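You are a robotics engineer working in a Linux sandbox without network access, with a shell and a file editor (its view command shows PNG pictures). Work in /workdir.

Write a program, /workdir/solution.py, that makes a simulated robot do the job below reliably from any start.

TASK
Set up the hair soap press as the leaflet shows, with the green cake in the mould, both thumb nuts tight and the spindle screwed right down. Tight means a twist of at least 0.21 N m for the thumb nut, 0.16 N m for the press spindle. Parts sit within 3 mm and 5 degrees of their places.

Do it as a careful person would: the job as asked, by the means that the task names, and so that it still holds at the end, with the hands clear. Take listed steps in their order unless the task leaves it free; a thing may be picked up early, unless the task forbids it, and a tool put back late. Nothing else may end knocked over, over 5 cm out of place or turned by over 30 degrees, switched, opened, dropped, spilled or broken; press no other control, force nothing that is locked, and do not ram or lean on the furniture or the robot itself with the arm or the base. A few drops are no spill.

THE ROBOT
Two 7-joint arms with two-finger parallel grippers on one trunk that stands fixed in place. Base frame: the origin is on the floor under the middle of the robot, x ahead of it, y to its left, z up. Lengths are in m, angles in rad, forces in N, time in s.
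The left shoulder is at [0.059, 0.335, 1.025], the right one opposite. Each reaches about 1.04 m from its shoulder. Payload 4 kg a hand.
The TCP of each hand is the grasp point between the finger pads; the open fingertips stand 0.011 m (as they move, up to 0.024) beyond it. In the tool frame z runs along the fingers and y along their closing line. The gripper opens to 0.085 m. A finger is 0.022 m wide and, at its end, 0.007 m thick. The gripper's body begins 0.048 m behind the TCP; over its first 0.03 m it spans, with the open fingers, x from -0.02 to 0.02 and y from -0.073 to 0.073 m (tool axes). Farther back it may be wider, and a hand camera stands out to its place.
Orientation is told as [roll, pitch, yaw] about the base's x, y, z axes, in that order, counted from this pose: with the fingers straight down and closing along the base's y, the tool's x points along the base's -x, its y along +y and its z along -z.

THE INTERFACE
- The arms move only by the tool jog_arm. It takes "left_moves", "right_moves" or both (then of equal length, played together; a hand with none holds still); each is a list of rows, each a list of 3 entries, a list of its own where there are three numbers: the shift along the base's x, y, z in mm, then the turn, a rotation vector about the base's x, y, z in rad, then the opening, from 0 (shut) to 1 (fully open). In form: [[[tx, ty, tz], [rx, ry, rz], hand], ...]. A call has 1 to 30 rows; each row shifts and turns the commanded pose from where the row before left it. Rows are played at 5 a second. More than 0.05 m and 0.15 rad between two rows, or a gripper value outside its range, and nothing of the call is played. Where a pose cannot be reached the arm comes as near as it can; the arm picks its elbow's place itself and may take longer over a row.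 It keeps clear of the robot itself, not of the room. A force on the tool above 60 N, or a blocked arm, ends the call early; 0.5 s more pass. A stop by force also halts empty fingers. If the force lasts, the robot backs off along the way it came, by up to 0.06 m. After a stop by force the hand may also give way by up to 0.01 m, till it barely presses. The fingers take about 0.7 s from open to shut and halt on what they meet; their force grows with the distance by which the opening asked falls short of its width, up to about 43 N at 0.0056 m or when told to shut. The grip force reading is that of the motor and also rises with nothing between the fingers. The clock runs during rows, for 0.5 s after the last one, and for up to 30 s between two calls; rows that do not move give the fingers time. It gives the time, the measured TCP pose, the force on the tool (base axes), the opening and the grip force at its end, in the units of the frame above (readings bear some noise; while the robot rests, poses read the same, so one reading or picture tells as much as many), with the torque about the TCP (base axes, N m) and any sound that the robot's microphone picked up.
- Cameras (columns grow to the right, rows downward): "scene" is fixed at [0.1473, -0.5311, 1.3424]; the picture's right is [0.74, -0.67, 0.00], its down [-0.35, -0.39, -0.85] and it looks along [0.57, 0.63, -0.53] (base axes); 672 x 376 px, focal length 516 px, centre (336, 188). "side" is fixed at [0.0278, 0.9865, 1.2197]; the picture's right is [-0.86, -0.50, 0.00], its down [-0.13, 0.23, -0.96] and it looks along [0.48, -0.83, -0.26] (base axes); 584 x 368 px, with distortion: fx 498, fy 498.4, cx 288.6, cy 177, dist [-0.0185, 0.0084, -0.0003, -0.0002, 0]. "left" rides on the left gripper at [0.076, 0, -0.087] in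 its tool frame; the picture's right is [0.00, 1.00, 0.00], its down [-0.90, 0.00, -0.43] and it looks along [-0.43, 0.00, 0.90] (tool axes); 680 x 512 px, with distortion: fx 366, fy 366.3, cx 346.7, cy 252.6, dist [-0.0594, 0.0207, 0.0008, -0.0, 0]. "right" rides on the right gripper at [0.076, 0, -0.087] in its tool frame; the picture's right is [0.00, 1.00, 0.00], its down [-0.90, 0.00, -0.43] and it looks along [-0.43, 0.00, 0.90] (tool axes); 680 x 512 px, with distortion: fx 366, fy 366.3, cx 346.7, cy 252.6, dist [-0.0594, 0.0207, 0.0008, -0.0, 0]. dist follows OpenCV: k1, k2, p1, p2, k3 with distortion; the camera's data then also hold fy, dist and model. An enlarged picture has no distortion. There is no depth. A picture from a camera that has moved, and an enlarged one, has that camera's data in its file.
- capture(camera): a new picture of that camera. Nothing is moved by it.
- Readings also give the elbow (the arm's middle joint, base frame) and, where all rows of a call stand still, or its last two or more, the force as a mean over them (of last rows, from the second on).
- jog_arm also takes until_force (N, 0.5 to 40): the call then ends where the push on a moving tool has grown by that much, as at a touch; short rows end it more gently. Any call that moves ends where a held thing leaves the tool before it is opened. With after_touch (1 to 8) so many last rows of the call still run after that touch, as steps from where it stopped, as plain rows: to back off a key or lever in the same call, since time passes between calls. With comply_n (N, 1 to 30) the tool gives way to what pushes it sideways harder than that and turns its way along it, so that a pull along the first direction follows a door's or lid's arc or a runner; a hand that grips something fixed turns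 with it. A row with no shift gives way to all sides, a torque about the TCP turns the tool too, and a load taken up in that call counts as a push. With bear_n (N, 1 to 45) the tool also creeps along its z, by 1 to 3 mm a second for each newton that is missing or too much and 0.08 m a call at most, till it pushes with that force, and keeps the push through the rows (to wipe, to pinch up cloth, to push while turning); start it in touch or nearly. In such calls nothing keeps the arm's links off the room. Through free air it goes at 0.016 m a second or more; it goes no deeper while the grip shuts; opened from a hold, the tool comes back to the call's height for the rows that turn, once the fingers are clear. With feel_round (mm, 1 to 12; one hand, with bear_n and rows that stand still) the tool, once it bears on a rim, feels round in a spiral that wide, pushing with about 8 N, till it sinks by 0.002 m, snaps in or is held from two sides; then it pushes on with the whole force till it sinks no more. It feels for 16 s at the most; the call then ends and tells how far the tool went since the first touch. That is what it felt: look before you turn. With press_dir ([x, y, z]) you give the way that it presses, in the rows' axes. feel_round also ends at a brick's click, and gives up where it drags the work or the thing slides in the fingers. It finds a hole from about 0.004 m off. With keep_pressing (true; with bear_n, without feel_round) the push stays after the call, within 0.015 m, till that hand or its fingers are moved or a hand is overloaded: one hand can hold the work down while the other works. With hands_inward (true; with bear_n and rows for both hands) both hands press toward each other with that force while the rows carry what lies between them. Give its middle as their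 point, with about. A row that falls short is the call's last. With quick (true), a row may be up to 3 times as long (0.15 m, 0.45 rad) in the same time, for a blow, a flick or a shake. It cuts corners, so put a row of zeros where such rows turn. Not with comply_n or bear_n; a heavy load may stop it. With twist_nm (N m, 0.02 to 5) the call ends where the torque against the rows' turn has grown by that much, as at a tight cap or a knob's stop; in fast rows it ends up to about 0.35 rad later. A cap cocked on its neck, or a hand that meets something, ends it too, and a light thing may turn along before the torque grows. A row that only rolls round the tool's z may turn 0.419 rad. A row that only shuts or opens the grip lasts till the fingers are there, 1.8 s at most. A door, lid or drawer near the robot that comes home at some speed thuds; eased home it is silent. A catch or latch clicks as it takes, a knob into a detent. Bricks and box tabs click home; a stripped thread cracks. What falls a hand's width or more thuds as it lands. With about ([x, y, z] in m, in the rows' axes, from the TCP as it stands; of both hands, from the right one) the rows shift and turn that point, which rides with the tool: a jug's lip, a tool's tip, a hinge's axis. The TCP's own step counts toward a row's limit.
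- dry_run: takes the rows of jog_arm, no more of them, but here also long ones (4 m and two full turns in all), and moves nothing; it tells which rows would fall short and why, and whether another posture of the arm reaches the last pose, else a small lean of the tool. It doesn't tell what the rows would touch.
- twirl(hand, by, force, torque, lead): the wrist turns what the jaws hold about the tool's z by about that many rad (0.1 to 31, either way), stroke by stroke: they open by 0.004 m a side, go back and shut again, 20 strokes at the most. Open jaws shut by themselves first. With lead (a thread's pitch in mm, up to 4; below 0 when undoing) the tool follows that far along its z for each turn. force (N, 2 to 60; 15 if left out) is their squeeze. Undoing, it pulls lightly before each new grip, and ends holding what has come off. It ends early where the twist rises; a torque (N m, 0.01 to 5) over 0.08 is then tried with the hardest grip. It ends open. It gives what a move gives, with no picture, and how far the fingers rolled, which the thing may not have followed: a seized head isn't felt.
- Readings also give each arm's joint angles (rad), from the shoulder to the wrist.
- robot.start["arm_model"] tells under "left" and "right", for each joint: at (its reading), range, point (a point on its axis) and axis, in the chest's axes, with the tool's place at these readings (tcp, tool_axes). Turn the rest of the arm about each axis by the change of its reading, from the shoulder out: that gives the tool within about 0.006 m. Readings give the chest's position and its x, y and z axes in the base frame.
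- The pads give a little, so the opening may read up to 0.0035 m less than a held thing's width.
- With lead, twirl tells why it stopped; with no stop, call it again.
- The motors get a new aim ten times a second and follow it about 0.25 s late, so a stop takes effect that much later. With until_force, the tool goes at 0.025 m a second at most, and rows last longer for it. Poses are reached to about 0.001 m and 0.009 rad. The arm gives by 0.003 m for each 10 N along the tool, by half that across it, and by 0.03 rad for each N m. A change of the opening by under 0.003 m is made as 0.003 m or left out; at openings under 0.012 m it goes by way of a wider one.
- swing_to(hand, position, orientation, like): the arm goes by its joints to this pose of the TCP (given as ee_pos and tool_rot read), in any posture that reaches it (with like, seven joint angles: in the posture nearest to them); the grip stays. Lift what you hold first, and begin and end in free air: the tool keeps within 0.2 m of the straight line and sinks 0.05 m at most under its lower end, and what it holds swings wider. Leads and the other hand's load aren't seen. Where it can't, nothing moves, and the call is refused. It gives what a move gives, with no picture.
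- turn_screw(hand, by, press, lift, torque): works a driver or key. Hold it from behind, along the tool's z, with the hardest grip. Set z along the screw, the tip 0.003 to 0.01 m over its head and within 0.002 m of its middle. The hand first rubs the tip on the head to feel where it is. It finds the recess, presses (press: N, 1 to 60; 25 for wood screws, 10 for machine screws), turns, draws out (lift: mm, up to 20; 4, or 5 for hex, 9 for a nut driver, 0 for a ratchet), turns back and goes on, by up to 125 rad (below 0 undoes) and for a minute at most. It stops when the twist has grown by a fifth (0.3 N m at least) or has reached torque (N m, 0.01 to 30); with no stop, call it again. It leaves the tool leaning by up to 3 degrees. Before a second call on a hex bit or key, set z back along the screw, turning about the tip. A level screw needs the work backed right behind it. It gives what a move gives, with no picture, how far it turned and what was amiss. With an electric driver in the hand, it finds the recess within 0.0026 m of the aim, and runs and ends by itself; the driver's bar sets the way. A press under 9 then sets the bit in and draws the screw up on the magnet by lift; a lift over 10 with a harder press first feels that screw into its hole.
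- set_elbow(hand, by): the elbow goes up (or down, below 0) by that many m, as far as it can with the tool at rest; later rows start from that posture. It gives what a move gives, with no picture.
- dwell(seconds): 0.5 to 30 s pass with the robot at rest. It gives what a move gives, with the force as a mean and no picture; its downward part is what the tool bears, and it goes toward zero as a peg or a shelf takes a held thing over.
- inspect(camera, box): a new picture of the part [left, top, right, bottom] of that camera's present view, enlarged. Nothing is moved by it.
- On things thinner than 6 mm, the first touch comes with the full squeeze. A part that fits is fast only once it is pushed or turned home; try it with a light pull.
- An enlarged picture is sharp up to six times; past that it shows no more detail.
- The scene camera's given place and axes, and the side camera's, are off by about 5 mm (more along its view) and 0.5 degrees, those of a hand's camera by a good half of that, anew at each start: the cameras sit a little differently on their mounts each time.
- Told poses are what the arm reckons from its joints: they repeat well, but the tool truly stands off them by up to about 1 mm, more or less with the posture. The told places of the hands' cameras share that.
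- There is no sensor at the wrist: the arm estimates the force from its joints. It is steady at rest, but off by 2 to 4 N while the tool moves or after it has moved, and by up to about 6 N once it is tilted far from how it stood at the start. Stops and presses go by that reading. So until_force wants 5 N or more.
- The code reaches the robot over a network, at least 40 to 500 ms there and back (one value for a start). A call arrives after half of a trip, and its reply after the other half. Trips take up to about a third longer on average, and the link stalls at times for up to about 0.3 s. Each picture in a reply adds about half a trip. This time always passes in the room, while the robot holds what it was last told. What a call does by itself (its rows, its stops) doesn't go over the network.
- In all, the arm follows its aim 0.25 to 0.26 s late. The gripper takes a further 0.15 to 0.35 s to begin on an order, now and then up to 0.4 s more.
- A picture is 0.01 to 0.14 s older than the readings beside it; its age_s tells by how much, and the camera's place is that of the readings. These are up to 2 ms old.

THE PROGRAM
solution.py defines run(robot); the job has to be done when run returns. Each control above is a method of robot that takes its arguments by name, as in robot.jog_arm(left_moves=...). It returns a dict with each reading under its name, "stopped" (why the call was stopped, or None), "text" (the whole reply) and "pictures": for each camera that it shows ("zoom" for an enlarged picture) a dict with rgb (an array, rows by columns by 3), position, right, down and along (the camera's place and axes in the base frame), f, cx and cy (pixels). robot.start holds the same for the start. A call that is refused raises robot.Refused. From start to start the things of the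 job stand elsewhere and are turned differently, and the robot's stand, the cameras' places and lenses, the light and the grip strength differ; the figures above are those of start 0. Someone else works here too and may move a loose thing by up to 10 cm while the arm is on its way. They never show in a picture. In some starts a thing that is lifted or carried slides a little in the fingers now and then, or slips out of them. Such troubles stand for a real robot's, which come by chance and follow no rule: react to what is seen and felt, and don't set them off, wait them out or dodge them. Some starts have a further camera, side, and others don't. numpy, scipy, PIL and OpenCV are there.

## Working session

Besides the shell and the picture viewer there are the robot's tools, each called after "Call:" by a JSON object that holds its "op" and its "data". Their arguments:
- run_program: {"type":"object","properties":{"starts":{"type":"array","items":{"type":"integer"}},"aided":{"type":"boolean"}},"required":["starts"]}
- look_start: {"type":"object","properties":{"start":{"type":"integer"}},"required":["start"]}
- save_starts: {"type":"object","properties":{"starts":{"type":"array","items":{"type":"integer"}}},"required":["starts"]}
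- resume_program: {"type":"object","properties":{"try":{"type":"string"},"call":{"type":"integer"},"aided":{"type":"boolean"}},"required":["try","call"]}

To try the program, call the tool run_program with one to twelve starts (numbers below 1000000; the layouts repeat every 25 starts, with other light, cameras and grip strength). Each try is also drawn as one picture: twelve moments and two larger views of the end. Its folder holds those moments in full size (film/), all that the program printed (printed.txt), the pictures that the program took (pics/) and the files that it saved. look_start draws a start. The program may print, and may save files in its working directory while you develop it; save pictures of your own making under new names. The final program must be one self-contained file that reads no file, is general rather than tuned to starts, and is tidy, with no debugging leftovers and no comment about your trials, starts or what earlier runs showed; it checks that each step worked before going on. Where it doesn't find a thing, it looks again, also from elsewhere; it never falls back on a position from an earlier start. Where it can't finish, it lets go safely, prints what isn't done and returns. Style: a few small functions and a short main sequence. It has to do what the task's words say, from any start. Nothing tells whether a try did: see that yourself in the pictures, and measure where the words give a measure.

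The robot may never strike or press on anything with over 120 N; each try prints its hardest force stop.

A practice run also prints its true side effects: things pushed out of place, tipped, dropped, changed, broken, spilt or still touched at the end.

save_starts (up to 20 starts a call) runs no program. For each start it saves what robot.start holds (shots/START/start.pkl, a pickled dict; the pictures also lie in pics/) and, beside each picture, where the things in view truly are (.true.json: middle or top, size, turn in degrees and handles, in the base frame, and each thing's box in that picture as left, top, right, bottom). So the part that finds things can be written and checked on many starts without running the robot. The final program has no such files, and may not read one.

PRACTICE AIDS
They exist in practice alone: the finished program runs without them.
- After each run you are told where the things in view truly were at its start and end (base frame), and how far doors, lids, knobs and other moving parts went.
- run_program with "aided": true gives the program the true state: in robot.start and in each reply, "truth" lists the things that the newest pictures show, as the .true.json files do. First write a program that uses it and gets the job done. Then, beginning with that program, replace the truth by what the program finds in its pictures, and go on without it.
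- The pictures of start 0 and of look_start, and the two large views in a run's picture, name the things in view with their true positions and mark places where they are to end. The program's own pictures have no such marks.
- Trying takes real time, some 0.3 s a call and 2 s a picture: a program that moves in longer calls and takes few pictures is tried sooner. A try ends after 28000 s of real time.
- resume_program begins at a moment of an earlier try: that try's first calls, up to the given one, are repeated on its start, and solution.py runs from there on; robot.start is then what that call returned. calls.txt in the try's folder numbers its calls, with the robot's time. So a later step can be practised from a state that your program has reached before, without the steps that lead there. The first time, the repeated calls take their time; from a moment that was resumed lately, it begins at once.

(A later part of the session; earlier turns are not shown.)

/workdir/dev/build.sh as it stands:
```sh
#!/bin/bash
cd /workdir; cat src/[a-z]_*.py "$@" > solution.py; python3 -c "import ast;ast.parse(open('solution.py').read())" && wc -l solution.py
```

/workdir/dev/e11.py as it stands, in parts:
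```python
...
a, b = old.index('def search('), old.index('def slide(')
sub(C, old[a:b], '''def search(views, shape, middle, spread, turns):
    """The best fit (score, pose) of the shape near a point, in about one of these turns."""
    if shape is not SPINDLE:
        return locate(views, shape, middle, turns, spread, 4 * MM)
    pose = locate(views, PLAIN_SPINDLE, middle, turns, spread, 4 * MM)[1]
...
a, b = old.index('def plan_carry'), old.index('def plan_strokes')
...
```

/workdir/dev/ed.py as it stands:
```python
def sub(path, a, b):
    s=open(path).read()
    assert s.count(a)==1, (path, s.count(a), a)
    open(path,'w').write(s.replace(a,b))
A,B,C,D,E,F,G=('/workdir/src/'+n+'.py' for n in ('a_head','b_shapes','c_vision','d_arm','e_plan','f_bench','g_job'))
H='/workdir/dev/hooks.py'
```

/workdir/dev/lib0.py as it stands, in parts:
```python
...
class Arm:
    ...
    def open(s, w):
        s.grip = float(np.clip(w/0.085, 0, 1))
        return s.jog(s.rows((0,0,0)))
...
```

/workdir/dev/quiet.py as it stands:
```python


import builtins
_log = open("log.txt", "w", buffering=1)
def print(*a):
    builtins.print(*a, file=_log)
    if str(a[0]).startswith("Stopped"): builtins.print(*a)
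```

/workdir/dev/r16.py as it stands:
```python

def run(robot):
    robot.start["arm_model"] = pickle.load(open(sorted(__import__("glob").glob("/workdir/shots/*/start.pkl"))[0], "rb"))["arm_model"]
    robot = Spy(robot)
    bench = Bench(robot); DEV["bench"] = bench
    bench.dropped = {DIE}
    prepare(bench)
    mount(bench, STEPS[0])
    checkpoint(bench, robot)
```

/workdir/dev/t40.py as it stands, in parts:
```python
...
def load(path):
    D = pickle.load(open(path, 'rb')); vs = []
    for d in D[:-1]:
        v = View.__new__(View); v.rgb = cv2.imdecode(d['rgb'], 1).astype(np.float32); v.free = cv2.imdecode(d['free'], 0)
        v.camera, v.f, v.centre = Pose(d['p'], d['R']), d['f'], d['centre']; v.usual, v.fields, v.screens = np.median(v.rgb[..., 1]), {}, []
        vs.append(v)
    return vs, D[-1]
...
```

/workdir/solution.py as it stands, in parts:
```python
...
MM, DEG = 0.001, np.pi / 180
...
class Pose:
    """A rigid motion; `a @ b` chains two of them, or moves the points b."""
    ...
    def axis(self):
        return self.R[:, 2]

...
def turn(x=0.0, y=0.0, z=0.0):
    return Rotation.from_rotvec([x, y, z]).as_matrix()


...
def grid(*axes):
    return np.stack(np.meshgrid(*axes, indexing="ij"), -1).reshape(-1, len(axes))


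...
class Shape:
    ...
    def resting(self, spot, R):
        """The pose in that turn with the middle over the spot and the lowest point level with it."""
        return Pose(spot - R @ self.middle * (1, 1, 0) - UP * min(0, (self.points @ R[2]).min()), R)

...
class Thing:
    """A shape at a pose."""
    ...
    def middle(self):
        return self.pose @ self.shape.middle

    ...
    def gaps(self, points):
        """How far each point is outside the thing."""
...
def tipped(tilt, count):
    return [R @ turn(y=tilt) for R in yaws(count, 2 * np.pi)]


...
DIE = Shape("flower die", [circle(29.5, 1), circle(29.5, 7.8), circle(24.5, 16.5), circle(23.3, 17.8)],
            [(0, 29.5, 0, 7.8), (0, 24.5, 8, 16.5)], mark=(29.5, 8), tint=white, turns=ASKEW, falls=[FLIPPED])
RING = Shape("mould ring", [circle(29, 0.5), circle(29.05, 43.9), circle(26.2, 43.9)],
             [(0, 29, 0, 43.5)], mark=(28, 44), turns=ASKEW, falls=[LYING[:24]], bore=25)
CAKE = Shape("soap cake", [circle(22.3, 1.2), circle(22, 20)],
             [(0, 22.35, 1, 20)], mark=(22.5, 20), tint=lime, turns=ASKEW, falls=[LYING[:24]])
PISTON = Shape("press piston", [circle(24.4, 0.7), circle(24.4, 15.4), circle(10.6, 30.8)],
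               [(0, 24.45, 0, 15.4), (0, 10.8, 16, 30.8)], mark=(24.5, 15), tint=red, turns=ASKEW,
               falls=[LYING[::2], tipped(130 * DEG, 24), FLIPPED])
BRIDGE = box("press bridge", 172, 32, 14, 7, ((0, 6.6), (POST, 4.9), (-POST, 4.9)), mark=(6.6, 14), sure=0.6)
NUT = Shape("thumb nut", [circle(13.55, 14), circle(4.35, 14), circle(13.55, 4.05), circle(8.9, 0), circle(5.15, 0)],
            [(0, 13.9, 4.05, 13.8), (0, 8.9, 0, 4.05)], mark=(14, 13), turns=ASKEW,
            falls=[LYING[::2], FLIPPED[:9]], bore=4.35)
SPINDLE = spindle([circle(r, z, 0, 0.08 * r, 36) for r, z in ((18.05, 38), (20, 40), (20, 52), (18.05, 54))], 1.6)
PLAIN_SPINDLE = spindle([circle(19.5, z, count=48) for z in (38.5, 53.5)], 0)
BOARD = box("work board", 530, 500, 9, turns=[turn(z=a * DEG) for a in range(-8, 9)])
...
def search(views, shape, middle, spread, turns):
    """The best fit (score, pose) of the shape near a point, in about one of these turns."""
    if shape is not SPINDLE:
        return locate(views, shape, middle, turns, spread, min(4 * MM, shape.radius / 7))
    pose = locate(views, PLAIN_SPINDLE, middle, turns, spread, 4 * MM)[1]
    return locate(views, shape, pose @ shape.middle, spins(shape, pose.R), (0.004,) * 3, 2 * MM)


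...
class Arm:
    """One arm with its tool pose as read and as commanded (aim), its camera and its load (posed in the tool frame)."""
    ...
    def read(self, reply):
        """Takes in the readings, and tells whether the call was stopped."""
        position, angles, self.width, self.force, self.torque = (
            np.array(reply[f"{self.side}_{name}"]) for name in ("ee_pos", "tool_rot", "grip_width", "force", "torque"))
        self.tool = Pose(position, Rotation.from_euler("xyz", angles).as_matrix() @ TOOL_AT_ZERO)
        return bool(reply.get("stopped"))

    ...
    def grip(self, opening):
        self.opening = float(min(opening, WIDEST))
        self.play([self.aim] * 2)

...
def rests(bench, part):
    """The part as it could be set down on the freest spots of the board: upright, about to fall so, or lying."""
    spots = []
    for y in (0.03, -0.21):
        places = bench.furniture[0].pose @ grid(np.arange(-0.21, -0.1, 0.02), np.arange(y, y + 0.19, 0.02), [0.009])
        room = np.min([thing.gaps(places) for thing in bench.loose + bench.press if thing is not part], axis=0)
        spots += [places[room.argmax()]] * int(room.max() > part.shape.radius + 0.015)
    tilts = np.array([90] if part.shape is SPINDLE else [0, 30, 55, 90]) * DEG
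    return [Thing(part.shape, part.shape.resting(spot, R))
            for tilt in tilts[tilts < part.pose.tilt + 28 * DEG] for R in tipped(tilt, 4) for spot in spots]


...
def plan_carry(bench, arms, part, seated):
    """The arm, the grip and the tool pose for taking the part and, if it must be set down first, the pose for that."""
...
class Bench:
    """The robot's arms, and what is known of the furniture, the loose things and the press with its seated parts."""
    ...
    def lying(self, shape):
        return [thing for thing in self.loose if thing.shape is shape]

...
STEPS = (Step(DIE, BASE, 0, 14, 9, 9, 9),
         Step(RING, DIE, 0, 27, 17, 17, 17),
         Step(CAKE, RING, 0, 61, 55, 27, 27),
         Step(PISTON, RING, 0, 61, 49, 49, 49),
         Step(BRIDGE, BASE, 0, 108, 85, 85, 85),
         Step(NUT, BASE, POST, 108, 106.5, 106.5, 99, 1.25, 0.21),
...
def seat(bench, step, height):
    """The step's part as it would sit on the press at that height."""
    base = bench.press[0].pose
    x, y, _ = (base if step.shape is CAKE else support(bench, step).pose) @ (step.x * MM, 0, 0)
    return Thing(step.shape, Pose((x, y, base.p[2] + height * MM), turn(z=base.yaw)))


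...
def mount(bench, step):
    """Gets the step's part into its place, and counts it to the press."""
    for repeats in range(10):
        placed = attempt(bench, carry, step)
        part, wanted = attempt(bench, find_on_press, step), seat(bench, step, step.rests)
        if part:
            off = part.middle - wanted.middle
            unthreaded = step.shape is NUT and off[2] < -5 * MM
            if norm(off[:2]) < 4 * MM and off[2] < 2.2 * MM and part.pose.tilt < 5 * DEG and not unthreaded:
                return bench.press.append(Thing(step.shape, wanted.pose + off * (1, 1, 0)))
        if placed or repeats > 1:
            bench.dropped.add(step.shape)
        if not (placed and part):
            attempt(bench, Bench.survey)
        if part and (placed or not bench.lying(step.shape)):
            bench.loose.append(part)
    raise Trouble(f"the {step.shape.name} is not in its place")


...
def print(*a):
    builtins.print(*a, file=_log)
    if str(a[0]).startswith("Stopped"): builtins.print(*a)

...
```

```bash
cd /workdir; cp dev/final_v3.py solution.py; grep -E "die|Trouble|DOWN|stop|width|thud|neighbour" runs/057_start71/log.txt | grep -v "ON PRESS\|not on the press" | cut -c1-150
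```

```text
survey flower die 0.71 [662 264 776] tilt 30.4 err [-5.2  0.9 12.7] tilt 180
measure flower die 0.93 [667 262 762] tilt 180.0 err [-0.3 -0.6 -0.6] tilt 180
  neighbour mould ring 0.73 [719 234 776] tilt 0.0 err [ 0.3  0.4 -0.2] tilt 0
plan flower die cost 4.43 left grip 6 lean 132 tilt 180 -> 90 [-44.44 -18.14 118.5 ] [ 16.23 -42.73   3.23] [0.62 0.23 0.78]
again 0.50 flower die 0.69 [667 262 763] tilt 180.0 err [ 0.2 -0.8 -0.1] tilt 180 rel [ 0.5  0.2 -0. ] yaw 0.37
width 0.0588 tool error [0.41 0.02 0.6 ] grip 21.7
DOWN False [-0.14  0.05 -2.17] [-1.2  0.3 -3.2]
survey flower die 0.91 [660 229 766] tilt 169.8 err [-0.6  0.3  2.7] tilt 180
measure flower die 0.91 [660 228 763] tilt 167.6 err [-0.7 -0.6  0.1] tilt 180
  neighbour mould ring 0.76 [720 234 776] tilt 0.0 err [ 0.4 -0.2  0.1] tilt 0
plan flower die cost 3.75 right grip 18 lean 105 tilt 168 -> 55 [ 43.84 -44.65   0.99] [  0.   -50.   133.35] [0.64 0.27 0.78]
measure flower die 0.96 [662 230 763] tilt 180.0 err [0.7 0.6 0. ] tilt 180
  neighbour mould ring 0.52 [725 237 769] tilt 0.0 err [ 4.6  3.  -7.2] tilt 0
plan flower die cost 3.94 right grip 16 lean 120 tilt 180 -> 90 [ 46.85 -37.49   8.27] [ 18.11 -30.57 128.16] [0.64 0.27 0.78]
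again 1.00 flower die 0.85 [662 229 763] tilt 180.0 err [1.2 0.3 0. ] tilt 180 rel [ 0.2  0.5 -0. ] yaw -0.00
width 0.0584 tool error [-0.22 -0.44  0.27] grip 21.5
DOWN False [0.2  1.02 0.1 ] [-2.6 -1.   5.2]
survey flower die 0.71 [678 276 777] tilt 29.1 err [-5.1 -2.8 13.7] tilt 180
measure flower die 0.97 [683 279 763] tilt 180.0 err [ 0.4 -0.4  0.1] tilt 180
  neighbour mould ring 0.75 [722 233 775] tilt 0.0 err [ 0.5 -0.1 -0.5] tilt 0
plan flower die cost 3.93 left grip 6 lean 132 tilt 180 -> 90 [-47.28  -8.27 104.52] [ 16.23 -42.73  -1.06] [0.64 0.27 0.78]
again 0.50 flower die 0.68 [683 279 763] tilt 180.0 err [-0.   0.2  0.1] tilt 180 rel [-0.4 -0.6  0. ] yaw 0.18
width 0.0588 tool error [0.25 0.9  0.42] grip 21.6
DOWN True [1.11 1.13 0.93] [-1.3  0.4 -0.8]
survey flower die 0.69 [672 271 772] tilt 19.5 err [-4.8  1.1  9. ] tilt 180
measure flower die 0.94 [676 269 764] tilt 169.5 err [-0.8 -0.5  1.4] tilt 180
  neighbour mould ring 0.76 [724 231 776] tilt 0.0 err [ 0.  -0.8 -0.1] tilt 0
plan flower die cost 3.88 left grip 8 lean 120 tilt 169 -> 55 [-50.1   -9.21 112.38] [-10.84 -64.78  35.63] [ 0.62 -0.07  0.78]
again 1.00 flower die 0.14 [673 266 767] tilt 169.5 err [-3.9 -4.1  4. ] tilt 180 rel [ 0.4  4.8 -0.1] yaw 4.57
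Trouble: the flower die has been moved.
survey flower die 0.69 [672 270 777] tilt 34.3 err [-5.2 -0.2 14.2] tilt 180
measure flower die 0.96 [677 269 763] tilt 180.0 err [-0.2 -0.9  0.2] tilt 180
  neighbour mould ring 0.75 [724 232 775] tilt 0.0 err [ 0.4  0.  -0.7] tilt 0
plan flower die cost 4.70 left grip 6 lean 132 tilt 180 -> 90 [-44.69 -17.52 116.99] [ 16.23 -42.73  -1.06] [0.64 0.27 0.78]
again 0.50 flower die 0.69 [677 269 763] tilt 180.0 err [-0.5 -0.7  0.2] tilt 180 rel [-0.1 -0.3 -0. ] yaw 0.11
width 0.0588 tool error [-0.2  -0.08  1.26] grip 21.5
DOWN False [ 0.41 -0.27 -0.37] [-1.5 -0.8 -1.5]
survey flower die 0.69 [681 276 770] tilt 19.9 err [-3.8  2.4  6.5] tilt 180
measure flower die 0.93 [685 274 763] tilt 180.0 err [-0.3 -0.2  0.4] tilt 180
  neighbour mould ring 0.78 [725 230 776] tilt 0.0 err [ 0.2 -0.6  0.1] tilt 0
plan flower die cost 5.20 left grip 6 lean 132 tilt 180 -> 90 [-46.43 -12.17 109.74] [ 16.23 -42.73  -1.06] [0.64 0.27 0.78]
again 0.50 flower die 0.66 [684 274 763] tilt 180.0 err [-0.7  0.5  0.4] tilt 180 rel [-0.2  0.8  0. ] yaw -0.09
width 0.0588 tool error [-0.49 -0.8   1.02] grip 21.6
DOWN True [-1.29 -0.87  1.93] [-1.   0.5 -1.6]
survey flower die 0.70 [681 269 772] tilt 28.5 err [-1.9 -3.   8.8] tilt 180
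measure flower die 0.93 [683 272 763] tilt 180.0 err [ 0.4 -0.3  0.3] tilt 180
  neighbour mould ring 0.75 [725 231 776] tilt 0.0 err [ 0.4  0.  -0.5] tilt 0
plan flower die cost 5.78 left grip 6 lean 132 tilt 180 -> 90 [-46.77 -10.8  108.25] [ 16.23 -42.73  -1.06] [0.64 0.27 0.78]
again 0.50 flower die 0.68 [683 272 763] tilt 180.0 err [ 0.4 -0.   0.3] tilt 180 rel [ 0.  -0.3  0. ] yaw -0.49
width 0.0588 tool error [ 0.18  0.34 -0.07] grip 21.5
DOWN False [1.01 0.43 0.13] [-1.4  0.4  0. ]
survey flower die 0.69 [681 273 770] tilt 19.4 err [-2.9  2.9  6.8] tilt 180
measure flower die 0.93 [684 270 764] tilt 180.0 err [-0.2 -0.2  0.6] tilt 180
  neighbour mould ring 0.77 [727 229 776] tilt 0.0 err [ 0.1 -0.3  0.4] tilt 0
plan flower die cost 6.36 left grip 6 lean 132 tilt 180 -> 90 [-46.97  -9.89 107.3 ] [ 16.23 -42.73  -1.06] [0.64 0.27 0.78]
again 0.50 flower die 0.66 [683 271 764] tilt 180.0 err [-0.6  1.4  0.6] tilt 180 rel [0.4 1.6 0. ] yaw -0.18
width 0.0588 tool error [-0.48  0.3   1.13] grip 22.0
DOWN True [1.21 0.03 1.53] [-1.5  0.3 -1.7]
survey flower die 0.71 [682 273 774] tilt 20.7 err [-4.1  0.3 10.6] tilt 180
measure flower die 0.98 [686 273 763] tilt 180.0 err [ 0.5  0.  -0.2] tilt 180
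  neighbour mould ring 0.79 [727 229 775] tilt 0.0 err [ 0.3  0.1 -0.5] tilt 0
plan flower die cost 6.93 left grip 6 lean 132 tilt 180 -> 90 [-47.3   -8.18 104.9 ] [ 16.23 -42.73  -1.06] [0.64 0.27 0.78]
again 0.50 flower die 0.66 [686 272 763] tilt 180.0 err [ 0.5 -0.6 -0.1] tilt 180 rel [-0.5  0.4 -0. ] yaw 0.25
width 0.0588 tool error [ 0.16 -0.43 -0.3 ] grip 21.6
DOWN False [-0.39  0.63 -1.47] [-0.7  0.  -2.5]
survey flower die 1.08 [681 275 762] tilt 180.0 err [ 0.5  0.2 -1. ] tilt 180
measure flower die 0.93 [682 275 763] tilt 180.0 err [0.6 0.  0.5] tilt 180
  neighbour mould ring 0.76 [727 229 776] tilt 0.0 err [ 0.2 -0.1 -0.2] tilt 0
plan flower die cost 6.74 right grip 14 lean 132 tilt 180 -> 90 [  1.75 -47.97 -42.64] [ 16.23 -42.73 125.69] [0.64 0.27 0.78]
measure flower die 1.01 [683 275 762] tilt 180.0 err [ 1.8  0.3 -0.5] tilt 180
  neighbour mould ring 0.72 [729 229 776] tilt 0.0 err [ 1.7  0.1 -0.4] tilt 0
Trouble: no grip reaches both the flower die and its place.
survey flower die 0.70 [679 272 772] tilt 28.4 err [-1.7 -2.8  9. ] tilt 180
```

View /workdir/runs/057_start71/film.png

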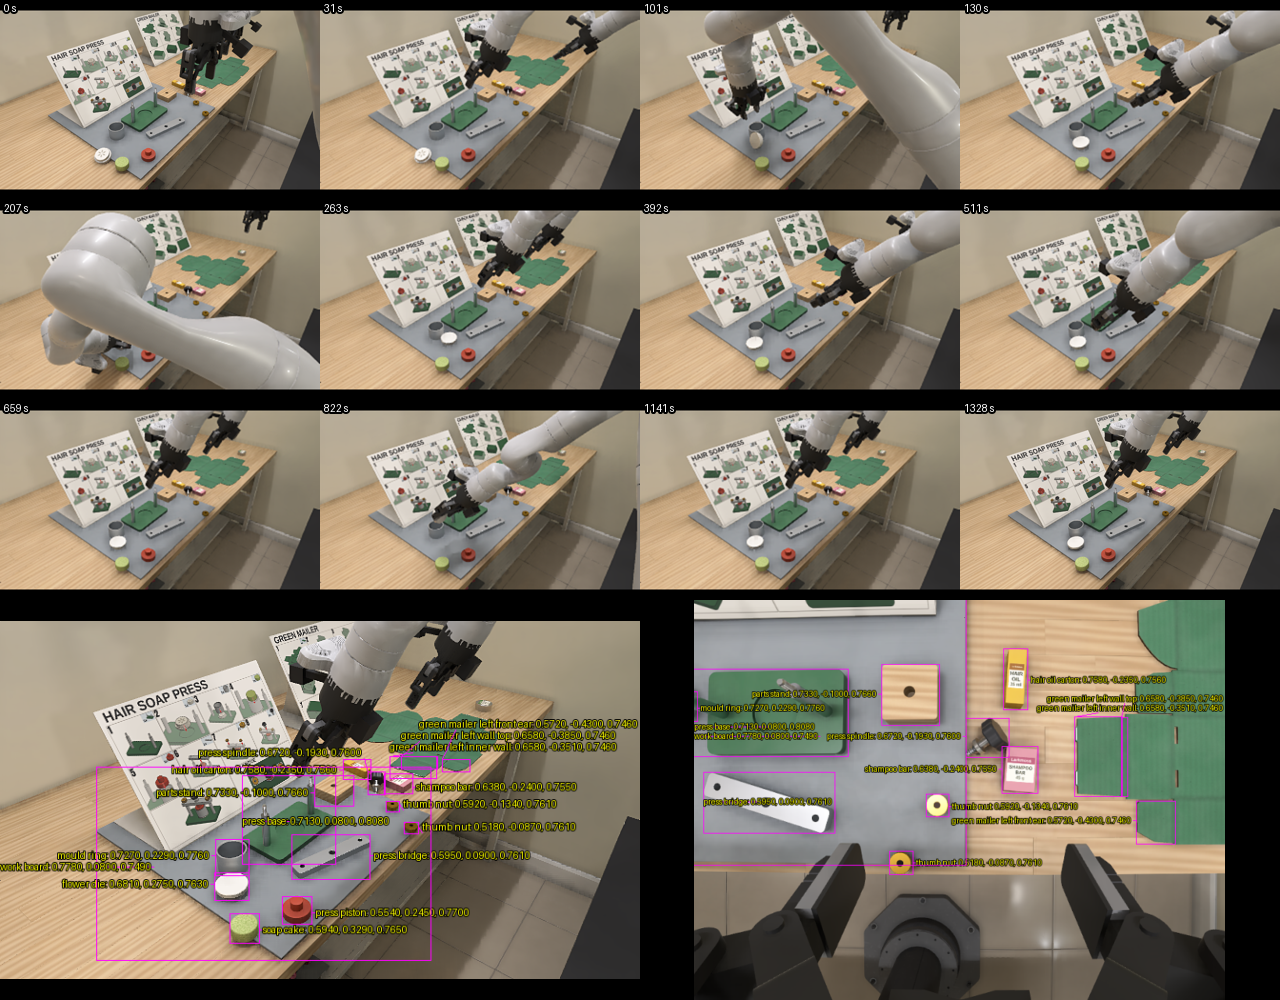

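```bash
cd /workdir; dev/build.sh dev/hooks.py; cp solution.py /tmp/dev_v3.py; cp dev/final_v3.py solution.py; ls runs/*/state1.pkl | wc -l; cat > dev/t53.py <<'EOF'
"""Monte Carlo: how many set-downs it takes to right a fallen part"""
import pickle, sys, time, glob, re, collections
exec(open(sys.argv[1]).read())
def note(*a): pass
exec(open(sys.argv[2]).read())
S = {s.name: s for s in list(globals().values()) if isinstance(s, Shape) and s is not PLAIN_SPINDLE}
dec = lambda ts: [Thing(S[n], Pose(p, R)) for n, p, R in ts]
def bench_of(path):
    st = pickle.load(open(path, 'rb')); b = Bench.__new__(Bench)
    b.furniture, b.loose, b.press, b.failures, b.surveys, b.arms = dec(st['f']), dec(st['l']), dec(st['p']), Counter(), 2, []
    for side, a in zip(("left", "right"), st['arms']):
        arm = Arm.__new__(Arm); arm.side, arm.sign, arm.shoulder, arm.load = side, 1 if side == "left" else -1, a[0], None; b.arms.append(arm)
    return b
def lay(b, part, xy, R, rng, spread):
    for k in range(500):
        p = np.r_[xy + rng.normal(0, spread + k * 2e-4, 2), 0.754]
        g = b.furniture[0].gaps(np.array([[p[0], p[1], 0.7495]]))[0]
        if g > 0.03: p[2] = 0.745
        elif g > 0 or p[0] < 0.54: continue
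        pose = part.shape.resting(p, R)
        if p[0] > 0.53 and all(t.gaps(pose @ part.shape.points).min() > 0.001 and Thing(part.shape, pose).gaps(t.points).min() > 0 for t in b.loose + b.press + b.furniture[2:] if t is not part):
            part.pose = pose; return
LIMIT = {DIE: 74, RING: 52.8, CAKE: 64, PISTON: 67, NUT: 72}
idx, tilt0 = int(sys.argv[3]), float(sys.argv[4]); step = STEPS[idx]
files = {}
for f in sorted(glob.glob('/workdir/runs/0[3-5]*/state%d.pkl' % (idx + 1))):
    if not re.match(r'04[12]|057|055', f.split('/')[3]) and '054_start47' not in f: files[int(re.search(r'start(\d+)', f)[1]) % 25] = f
res, t0, worst = [], time.time(), 0
for lay_no, f in sorted(files.items()):
    rng = np.random.default_rng(lay_no); b = bench_of(f)
    if not b.lying(step.shape): continue
    part = b.lying(step.shape)[0]
    lay(b, part, part.middle[:2], turn(z=rng.uniform(0, 7)) @ turn(y=tilt0 * DEG), rng, 0.04)
    hist = []
    for n in range(6):
        t = time.time()
        try: arm, grip, take, put = plan_carry(b, b.arms, part, seat(b, step, step.let_go))
        except Trouble: hist.append('none'); break
        finally: worst = max(worst, time.time() - t)
        if put is None: hist.append('ok'); break
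        pose = put @ grip.pose.inv; tilt = pose.tilt / DEG; hist.append(round(tilt)); b.failures[arm, grip] += 1; b.surveys += 1
        mid, way = (pose @ part.shape.middle)[:2], pose.axis[:2] / (norm(pose.axis[:2]) + 1e-9); yaw = turn(z=np.arctan2(way[1], way[0]))
        if tilt < LIMIT[step.shape]: lay(b, part, mid - way * part.shape.breadth * (1 - np.cos(pose.tilt)), np.eye(3), rng, 0.004)
        elif step.shape is DIE: lay(b, part, mid + way * 0.04, turn(y=np.pi), rng, 0.004)
        else: lay(b, part, mid, yaw @ turn(y=90 * DEG), rng, 0.004)
    res.append((lay_no, hist))
print(sys.argv[2:], len(res), "ok", sum(h[-1] == 'ok' for _, h in res), "time %.0f worst %.0f" % (time.time() - t0, worst)); print(res)
EOF
echo "" > /tmp/none.py
cat > /tmp/r1.py <<'EOF'
def rests(bench, part):
    spots = []
    for y, width, z in ((0.03, 0.19, 0.009), (-0.21, 0.19, 0.009), (0.33, 0.05, 0)):
        places = bench.furniture[0].pose @ grid(np.arange(-0.21, -0.1, 0.02), np.arange(y, y + width, 0.02), [z])
        room = np.min([thing.gaps(places) for thing in bench.loose + bench.press if thing is not part], axis=0)
        spots += [places[room.argmax()]] * int(room.max() > part.shape.radius + 0.015)
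    tipping = np.arctan2(part.shape.breadth, part.shape.height / 2)
    tilts = np.r_[np.array([] if part.shape is SPINDLE else [0, 0.45, 0.75, 0.88]) * tipping, 90 * DEG]
    return [Thing(part.shape, part.shape.resting(spot, R))
            for tilt in tilts[tilts < part.pose.tilt + 28 * DEG] for spot in spots for R in tipped(tilt, 8 if tilt else 1)]
EOF
cd dev; (timeout 560 python3 t53.py /tmp/dev_v3.py /tmp/none.py 0 180 > /tmp/a.txt 2>&1 &); timeout 560 python3 t53.py /tmp/dev_v3.py /tmp/r1.py 0 180; cat /tmp/a.txt
```

```text
1365 solution.py
50
['/tmp/r1.py', '0', '180'] 23 ok 23 time 154 worst 5
[(0, [33, 'ok']), (1, [64, 'ok']), (2, [33, 'ok']), (3, [33, 'ok']), (4, [33, 'ok']), (5, [33, 'ok']), (6, [33, 'ok']), (7, [33, 'ok']), (9, [33, 'ok']), (10, [33, 'ok']), (11, [55, 'ok']), (12, [33, 'ok']), (13, [64, 'ok']), (14, [33, 'ok']), (15, [33, 'ok']), (16, [33, 'ok']), (17, [33, 'ok']), (18, [33, 'ok']), (19, [33, 'ok']), (20, [33, 'ok']), (21, [64, 'ok']), (23, [55, 'ok']), (24, [33, 'ok'])]
```

```bash
cd /workdir/dev; sleep 45; cat /tmp/a.txt; (for a in "3 180" "1 90"; do timeout 250 python3 t53.py /tmp/dev_v3.py /tmp/r1.py $a; done > /tmp/b.txt 2>&1 &); for a in "5 180" "3 90"; do timeout 250 python3 t53.py /tmp/dev_v3.py /tmp/r1.py $a; done; sleep 5; cat /tmp/b.txt
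```

```text
['/tmp/none.py', '0', '180'] 23 ok 20 time 184 worst 6
[(0, [30, 'ok']), (1, [90, 90, 90, 90, 90, 90]), (2, [30, 'ok']), (3, [30, 'ok']), (4, [30, 'ok']), (5, [30, 'ok']), (6, [30, 'ok']), (7, [30, 'ok']), (9, [55, 'ok']), (10, [55, 'ok']), (11, [55, 'ok']), (12, [30, 'ok']), (13, [90, 90, 90, 90, 90, 90]), (14, [55, 'ok']), (15, [55, 'ok']), (16, [55, 'ok']), (17, [30, 'ok']), (18, [30, 'ok']), (19, [30, 'ok']), (20, [30, 'ok']), (21, [90, 90, 90, 90, 90, 90]), (23, [55, 'ok']), (24, [30, 'ok'])]
['/tmp/r1.py', '3', '90'] 23 ok 23 time 61 worst 8
[(0, ['ok']), (1, ['ok']), (2, ['ok']), (3, [0, 'ok']), (4, [0, 'ok']), (5, [0, 'ok']), (6, ['ok']), (7, [0, 'ok']), (9, [43, 'ok']), (10, [0, 'ok']), (11, ['ok']), (12, ['ok']), (13, [0, 'ok']), (14, [0, 'ok']), (15, [0, 'ok']), (16, ['ok']), (17, [0, 'ok']), (18, ['ok']), (19, [0, 'ok']), (20, ['ok']), (21, [0, 'ok']), (23, [0, 'ok']), (24, ['ok'])]
['/tmp/r1.py', '3', '180'] 23 ok 23 time 182 worst 9
[(0, [51, 'ok']), (1, [26, 'ok']), (2, [43, 'ok']), (3, [43, 'ok']), (4, [43, 'ok']), (5, [26, 'ok']), (6, [43, 'ok']), (7, [43, 'ok']), (9, [43, 'ok']), (10, [43, 'ok']), (11, [43, 'ok']), (12, [51, 'ok']), (13, [90, 26, 'ok']), (14, [26, 'ok']), (15, [51, 'ok']), (16, [43, 'ok']), (17, [43, 'ok']), (18, [90, 0, 'ok']), (19, [51, 'ok']), (20, [43, 'ok']), (21, [43, 'ok']), (23, [43, 'ok']), (24, [26, 'ok'])]
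['/tmp/r1.py', '1', '90'] 23 ok 22 time 95 worst 6
[(0, ['ok']), (1, ['ok']), (2, ['ok']), (3, [0, 'ok']), (4, [0, 'ok']), (5, [0, 'ok']), (6, ['ok']), (7, [0, 'ok']), (9, [0, 'ok']), (10, [0, 'ok']), (11, ['none']), (12, [0, 'ok']), (13, [40, 'ok']), (14, [24, 'ok']), (15, [24, 'ok']), (16, ['ok']), (17, [40, 'ok']), (18, [0, 'ok']), (19, ['ok']), (20, ['ok']), (21, [24, 'ok']), (23, [24, 'ok']), (24, ['ok'])]
```

```bash
cd /workdir/dev; cat > e_rests.py <<'EOF'
from ed import *
sub(E, '''    """The part as it could be set down on the freest spots of the board: upright, about to fall so, or lying."""
    spots = []
    for y in (0.03, -0.21):
        places = bench.furniture[0].pose @ grid(np.arange(-0.21, -0.1, 0.02), np.arange(y, y + 0.19, 0.02), [0.009])
''', '''    """The part as it could be set down on free spots on and by the board: upright, about to fall so, or lying."""
    spots = []
    for y, span, z in ((0.03, 0.19, BOARD.height), (-0.21, 0.19, BOARD.height), (0.33, 0.05, 0)):
        places = bench.furniture[0].pose @ grid(np.arange(-0.21, -0.1, 0.02), np.arange(y, y + span, 0.02), [z])
''')
sub(E, '''    tilts = np.array([90] if part.shape is SPINDLE else [0, 30, 55, 90]) * DEG
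    return [Thing(part.shape, part.shape.resting(spot, R))
            for tilt in tilts[tilts < part.pose.tilt + 28 * DEG] for R in tipped(tilt, 4) for spot in spots]
''', '''    tipping = np.arctan2(part.shape.breadth, part.shape.height / 2)
    tilts = np.r_[tipping * np.array([] if part.shape is SPINDLE else [0, 0.45, 0.75, 0.88]), 90 * DEG]
    return [Thing(part.shape, part.shape.resting(spot, R)) for tilt in tilts[tilts < part.pose.tilt + 28 * DEG]
            for spot in spots for R in tipped(tilt, 8 if tilt or part.shape is BRIDGE else 1)]
''')
sub(G, "for repeats in range(10):", "for repeats in range(14):")
EOF
PYTHONPATH=. python3 e_rests.py; cd ..; sed -i 's/^    mount(bench, STEPS\[0\])/    attempt(bench, mount, STEPS[0])/' dev/r16.py; dev/build.sh dev/hooks.py dev/quiet.py dev/r16.py; cp solution.py /tmp/dev_v4.py; cd dev; (timeout 900 python3 t53.py /tmp/dev_v4.py /tmp/none.py 5 180 > /tmp/a.txt 2>&1 &)
```

```text
1382 solution.py
```

Call:
{"op": "resume_program", "data": {"try": "056_start71", "call": 47, "aided": true}}

```text
start 71: the program ran to its end; ended at 1275 s after 384 calls; force stops 0; side effects: none; picture: runs/058_start71/film.png
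truly, at the start (base frame, m): press base middle [0.713, 0.08, 0.808], turned -90.0 degrees; flower die middle [0.677, 0.341, 0.761], turned -173.0 degrees; mould ring middle [0.718, 0.235, 0.776], turned -90.0 degrees; soap cake middle [0.594, 0.329, 0.765], turned -131.0 degrees; press piston middle [0.554, 0.245, 0.77], turned -53.0 degrees; press bridge middle [0.595, 0.09, 0.761], turned 73.0 degrees; thumb nut middle [0.518, -0.087, 0.761], turned -177.0 degrees; thumb nut middle [0.592, -0.134, 0.761], turned -13.0 degrees; press spindle middle [0.672, -0.193, 0.76], turned -131.0 degrees; shampoo bar middle [0.638, -0.24, 0.755], turned -94.0 degrees; green mailer left inner wall middle [0.658, -0.351, 0.746], turned to 0.0 degrees (shut 90.0, open 0.0); parts stand middle [0.733, -0.1, 0.766], turned -90.0 degrees; green mailer left front ear middle [0.572, -0.43, 0.746], turned to -0.0 degrees (shut 90.0, open 0.0); green mailer left wall top middle [0.658, -0.385, 0.746], turned to 0.0 degrees (shut 90.0, open 0.0); hair oil carton middle [0.758, -0.235, 0.756], turned -94.0 degrees; green mailer left outer wall middle [0.658, -0.42, 0.746], turned to -0.0 degrees (shut 90.0, open 0.0)
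truly, at the end (base frame, m): press base middle [0.713, 0.08, 0.808], turned -90.0 degrees; flower die middle [0.751, 0.108, 0.777], turned 87.0 degrees; mould ring middle [0.719, 0.234, 0.776], turned -90.0 degrees; soap cake middle [0.594, 0.329, 0.765], turned -131.0 degrees; press piston middle [0.554, 0.245, 0.77], turned -53.0 degrees; press bridge middle [0.595, 0.09, 0.761], turned 73.0 degrees; thumb nut middle [0.518, -0.087, 0.761], turned -177.0 degrees; thumb nut middle [0.592, -0.134, 0.761], turned -13.0 degrees; press spindle middle [0.672, -0.193, 0.76], turned -131.0 degrees; shampoo bar middle [0.638, -0.24, 0.755], turned -94.0 degrees; parts stand middle [0.733, -0.1, 0.766], turned -90.0 degrees; hair oil carton middle [0.758, -0.235, 0.756], turned -94.0 degrees; green mailer left inner wall middle [0.658, -0.351, 0.746], turned to 0.0 degrees (shut 90.0, open 0.0); work board middle [0.778, 0.08, 0.749], turned -90.0 degrees; green mailer left wall top middle [0.658, -0.385, 0.746], turned to 0.0 degrees (shut 90.0, open 0.0); green mailer left front ear middle [0.572, -0.43, 0.746], turned to -0.0 degrees (shut 90.0, open 0.0)
truly, parts that move: green mailer left inner wall turns from 90 (shut) to 0 (open) degrees: 0 at the start, 0 to 0 on the way, 0 at the end; green mailer left front ear turns from 90 (shut) to 0 (open) degrees: -0 at the start, -0 to -0 on the way, -0 at the end; green mailer left wall top turns from 90 (shut) to 0 (open) degrees: 0 at the start, 0 to 0 on the way, 0 at the end; green mailer left outer wall turns from 90 (shut) to 0 (open) degrees: -0 at the start, -0 to -0 on the way, -0 at the end; green mailer front wall turns from 90 (shut) to 0 (open) degrees: 0 at the start, 0 to 0 on the way, 0 at the end; green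 mailer right front ear turns from 90 (shut) to 0 (open) degrees: -0 at the start, -0 to -0 on the way, -0 at the end
```

```bash
cd /workdir; grep -E "die|Trouble|DOWN|PUT|stop|width|thud|joints|leaflet" runs/058_start71/log.txt | grep -v "not on the press" | cut -c1-150; cat /tmp/a.txt
```

```text
survey flower die 0.70 [663 264 775] tilt 29.3 err [-4.5  1.  11.6] tilt 180
measure flower die 0.96 [667 263 763] tilt 180.0 err [ 0.  -0.2 -0.4] tilt 180
plan flower die cost 5.62 left grip 6 lean 132 tilt 180 -> 64 [-44.31 -18.45 118.86] [ 54.49 -41.08  51.14] [0.64 0.26 0.78]
again 0.50 flower die 0.67 [667 263 763] tilt 180.0 err [-0.1 -0.1 -0.1] tilt 180 rel [ 0.1 -0.2  0. ] yaw -0.39
width 0.0588 tool error [ 0.4  -0.64  0.3 ] grip 22.3
   [37 joints left] [ 1.2   1.13  0.98  1.68  0.57  0.67 -1.86] elbow [0.2071, -0.0239, 1.2]
   [38 joints left] [ 1.18  1.36  0.92  1.64  0.53  0.59 -2.02] elbow [0.2259, -0.047, 1.1091]
   [39 joints left] [ 1.17  1.4   0.91  1.62  0.52  0.59 -2.04] elbow [0.228, -0.0498, 1.0938]
DOWN False [-0.6   0.83 -1.08] [-0.9  0.2 -0.4]
   [40 joints left] [ 1.18  1.4   0.91  1.62  0.52  0.59 -2.04] elbow [0.228, -0.0498, 1.0938]
ON PRESS flower die 0.19 [711  80 778] tilt 0.0 err [  84.2 -174.    14.5] tilt 0 rel [ 0.   1.8 13.5] yaw -1.19
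survey flower die 0.95 [627 253 764] tilt 0.0 err [ 0.5 -0.8  0.6] tilt 0
measure flower die 0.87 [627 253 764] tilt 0.0 err [ 0.2 -0.8  1. ] tilt 0
plan flower die cost 0.26 left grip 1 lean 12 tilt 0 -> 0 [ -2.06 -11.82  -1.66] [ -7.65  -9.24 -18.21] [0.71 0.08 0.76]
again 0.83 flower die 0.64 [628 253 764] tilt 0.0 err [ 0.7 -0.9  1. ] tilt 0 rel [ 0.   0.4 -0. ] yaw 0.37
width 0.0483 tool error [ 0.31 -0.33 -0.15] grip 21.2
load load 0.18 shift [ 6.94  1.03 11.26] tilt [ -0.8  -11.69  -0.17] width 0.0456  TRUE [-16.64  -0.2   74.13] tilt 0 vs 0.1
Trouble: the flower die is not well in the hand.
   [stop 79] stopped in row 1 (left hand): the held thing left the tool; the commanded pose is now the measured one
ON PRESS flower die 0.31 [714  83 779] tilt 20.2 err [ 62.5 -43.    4. ] tilt 26 rel [ 0.3  0.1 16.1] yaw -9.65
survey flower die 0.88 [652 126 776] tilt 25.7 err [ 1.2 -0.5  0.7] tilt 26
measure flower die 0.85 [651 125 775] tilt 26.3 err [-0.4 -0.8 -0.4] tilt 26
plan flower die cost 0.75 left grip 3 lean 36 tilt 26 -> 0 [-12.72 -59.95  -2.01] [ -0.   -36.    21.46] [0.71 0.08 0.76]
   [112 joints left] [ 0.94  1.06  0.65  2.3  -0.02 -1.06 -0.47] elbow [0.284, 0.037, 1.228]
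again 1.00 flower die 0.72 [651 126 775] tilt 26.3 err [-0.1 -0.4 -0.4] tilt 26 rel [-0.2 -0.3 -0.1] yaw -1.12
   [114 joints left] [ 0.9   1.1   0.63  2.19 -0.02 -1.01 -0.47] elbow [0.2991, 0.039, 1.2121]
   [115 joints left] [ 0.9   1.1   0.63  2.19 -0.02 -1.02 -0.47] elbow [0.3001, 0.0389, 1.2109]
width 0.0487 tool error [ 0.17  0.04 -0.71] grip 21.7
load load 0.60 shift [-0.94  0.    0.34] tilt [-0.04 -0.21 -0.03] width 0.0483  TRUE [-1.13 -0.45  0.03] tilt 0 vs 0.2
   [stop 120] stopped in row 5 (left hand): the held thing left the tool; the commanded pose is now the measured one
   [120 jog_arm] heard: thud
Trouble: the left arm was stopped on its way.
ON PRESS flower die 0.15 [710  76 772] tilt 25.1 err [-41.4 -32.4  -5.1] tilt 180 rel [-1.4  1.2 10.2] yaw 8.67
survey flower die 0.57 [748 105 785] tilt 19.3 err [-3.1 -2.8  8.2] tilt 180
measure flower die 1.04 [751 107 778] tilt 180.0 err [ 0.1 -0.7  0.5] tilt 180
Trouble: no grip reaches both the flower die and its place.
ON PRESS flower die 0.21 [709  79 778] tilt 17.8 err [-42.  -28.7   1.2] tilt 180 rel [ 0.3  1.1 14.5] yaw 18.22
survey flower die 1.00 [752 107 778] tilt 180.0 err [ 1.3 -0.8  1. ] tilt 180
measure flower die 0.96 [751 108 777] tilt 180.0 err [ 0.5  0.1 -0.2] tilt 180
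Trouble: no grip reaches both the flower die and its place.
ON PRESS flower die 0.16 [709  76 776] tilt 30.2 err [-41.6 -32.2  -0.6] tilt 180 rel [-1.1  1.1 13.4] yaw 5.15
survey flower die 0.83 [751 108 778] tilt 180.0 err [ 0.1 -0.4  1. ] tilt 180
measure flower die 1.03 [751 107 777] tilt 180.0 err [ 0.2 -0.6  0.2] tilt 180
Trouble: no grip reaches both the flower die and its place.
ON PRESS flower die 0.22 [709  80 777] tilt 21.5 err [-41.9 -28.1  -0.3] tilt 180 rel [ 0.1  1.  14.3] yaw 17.68
survey flower die 1.00 [752 108 778] tilt 180.0 err [ 1.2 -0.4  0.9] tilt 180
measure flower die 1.02 [751 108 777] tilt 180.0 err [0.3 0.1 0.3] tilt 180
Trouble: no grip reaches both the flower die and its place.
ON PRESS flower die 0.16 [709  76 777] tilt 30.1 err [-41.8 -32.3  -0.2] tilt 180 rel [-0.9  1.1 13.8] yaw 5.52
survey flower die 0.81 [752 108 776] tilt 180.0 err [ 0.8  0.  -0.5] tilt 180
measure flower die 1.03 [751 107 778] tilt 180.0 err [ 0.1 -0.6  0.7] tilt 180
Trouble: no grip reaches both the flower die and its place.
ON PRESS flower die 0.21 [709  80 779] tilt 19.3 err [-42.3 -28.    1.8] tilt 180 rel [ 1.1  1.6 16.1] yaw -10.12
survey flower die 1.01 [752 108 778] tilt 180.0 err [ 1.1 -0.3  0.8] tilt 180
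measure flower die 1.05 [751 108 778] tilt 180.0 err [ 0.3 -0.4  0.6] tilt 180
Trouble: no grip reaches both the flower die and its place.
ON PRESS flower die 0.15 [709  76 776] tilt 27.2 err [-42.4 -32.1  -1. ] tilt 180 rel [-1.2  1.6 13.5] yaw 2.88
survey flower die 0.58 [748 105 785] tilt 19.3 err [-2.9 -2.7  7.7] tilt 180
measure flower die 1.03 [751 107 777] tilt 180.0 err [ 0.1 -0.7  0.5] tilt 180
Trouble: no grip reaches both the flower die and its place.
ON PRESS flower die 0.23 [708  80 776] tilt 24.4 err [-42.5 -28.1  -0.8] tilt 180 rel [ 0.1  1.  13.9] yaw 0.74
survey flower die 1.01 [752 107 777] tilt 180.0 err [ 1.3 -0.5 -0.2] tilt 180
measure flower die 1.01 [752 108 777] tilt 180.0 err [ 0.5 -0.1  0.4] tilt 180
Trouble: no grip reaches both the flower die and its place.
ON PRESS flower die 0.15 [709  76 776] tilt 29.6 err [-41.8 -32.4  -1.3] tilt 180 rel [-1.1  1.1 13.2] yaw 7.05
survey flower die 0.57 [747 107 785] tilt 17.9 err [-4.2 -1.2  7.9] tilt 180
measure flower die 1.03 [751 107 777] tilt 180.0 err [ 0.3 -0.7  0.2] tilt 180
Trouble: no grip reaches both the flower die and its place.
ON PRESS flower die 0.22 [709  80 779] tilt 21.4 err [-42.4 -27.6   1.7] tilt 180 rel [ 1.   1.2 15.9] yaw 3.25
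survey flower die 1.00 [752 108 777] tilt 180.0 err [ 1.  -0.3  0.4] tilt 180
measure flower die 1.05 [751 107 777] tilt 180.0 err [ 0.1 -0.8 -0.2] tilt 180
Trouble: no grip reaches both the flower die and its place.
ON PRESS flower die 0.16 [709  76 776] tilt 31.2 err [-42.1 -32.4  -0.9] tilt 180 rel [-0.9  1.  13.2] yaw 3.79
survey flower die 0.83 [753 108 777] tilt 180.0 err [ 2.2 -0.2 -0. ] tilt 180
measure flower die 1.04 [751 107 777] tilt 180.0 err [ 0.2 -0.7  0.4] tilt 180
Trouble: no grip reaches both the flower die and its place.
ON PRESS flower die 0.23 [708  80 777] tilt 24.5 err [-42.7 -27.9   0.2] tilt 180 rel [ 0.3  1.  14.8] yaw -3.16
survey flower die 1.01 [752 107 777] tilt 180.0 err [ 1.4 -0.6  0.3] tilt 180
Trouble: the flower die is not in its place.
```

```bash
cd /workdir; ls; ls dev; wc -l src/*.py dev/final_v3.py solution.py; cat dev/final.sh; cat /tmp/a.txt 2>/dev/null | tail -5; ps aux | grep -c t53
```

```text
dev
pics
runs
shots
solution.py
src
start0
tr.py
build.sh
dims.py
dims2.py
e1.py
e10.py
e11.py
e12.py
e2.py
e3.py
e3b.py
e_base.py
e_lift.py
e_load.py
e_rests.py
ed.py
final.sh
final_v1.py
final_v2.py
final_v3.py
fing.py
fing2.py
fitdims.py
hooks.py
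lay.py
layouts.pkl
lib0.py
log.txt
m.npy
margins.py
mont.py
off.py
off2.py
p1.py
p2.py
p3.py
p4.py
p5.py
p6.py
quiet.py
r1.py
r15.py
r16.py
r2.py
r3.py
r4.py
r5.py
r6.py
spindle_poses.pkl
src_v1
sum.sh
syn.py
t1.py
t10.py
t11.py
t12.py
t13.py
t14.py
t15.py
t16.py
t17.py
t18.py
t19.py
t2.py
t20.py
t21.py
t22.py
t23.py
t24.py
t25.py
t26.py
t3.py
t30.py
t31.py
t32.py
t33.py
t34.py
t35.py
t36.py
t37.py
t38.py
t39.py
t4.py
t40.py
t5.py
t50.py
t51.py
t52.py
t53.py
t6.py
t7.py
t8.py
t9.py
tight.py
vis0.py
x1.py
x10.py
x11.py
x12.py
x13.py
x14.py
x2.py
x3.py
x4.py
x5.py
x6.py
x7.py
x8.py
x9.py
yaws.py
    83 src/a_head.py
   201 src/b_shapes.py
   210 src/c_vision.py
   160 src/d_arm.py
   120 src/e_plan.py
   178 src/f_bench.py
   316 src/g_job.py
  1231 dev/final_v3.py
  1382 solution.py
  3881 total
#!/bin/bash
cd /workdir; cat src/[a-z]_*.py | grep -v '# dev$' > solution.py; python3 -c "import ast;ast.parse(open('solution.py').read())" && wc -l solution.py
awk 'length>120 {print FILENAME": "FNR": "length}' solution.py
1
```

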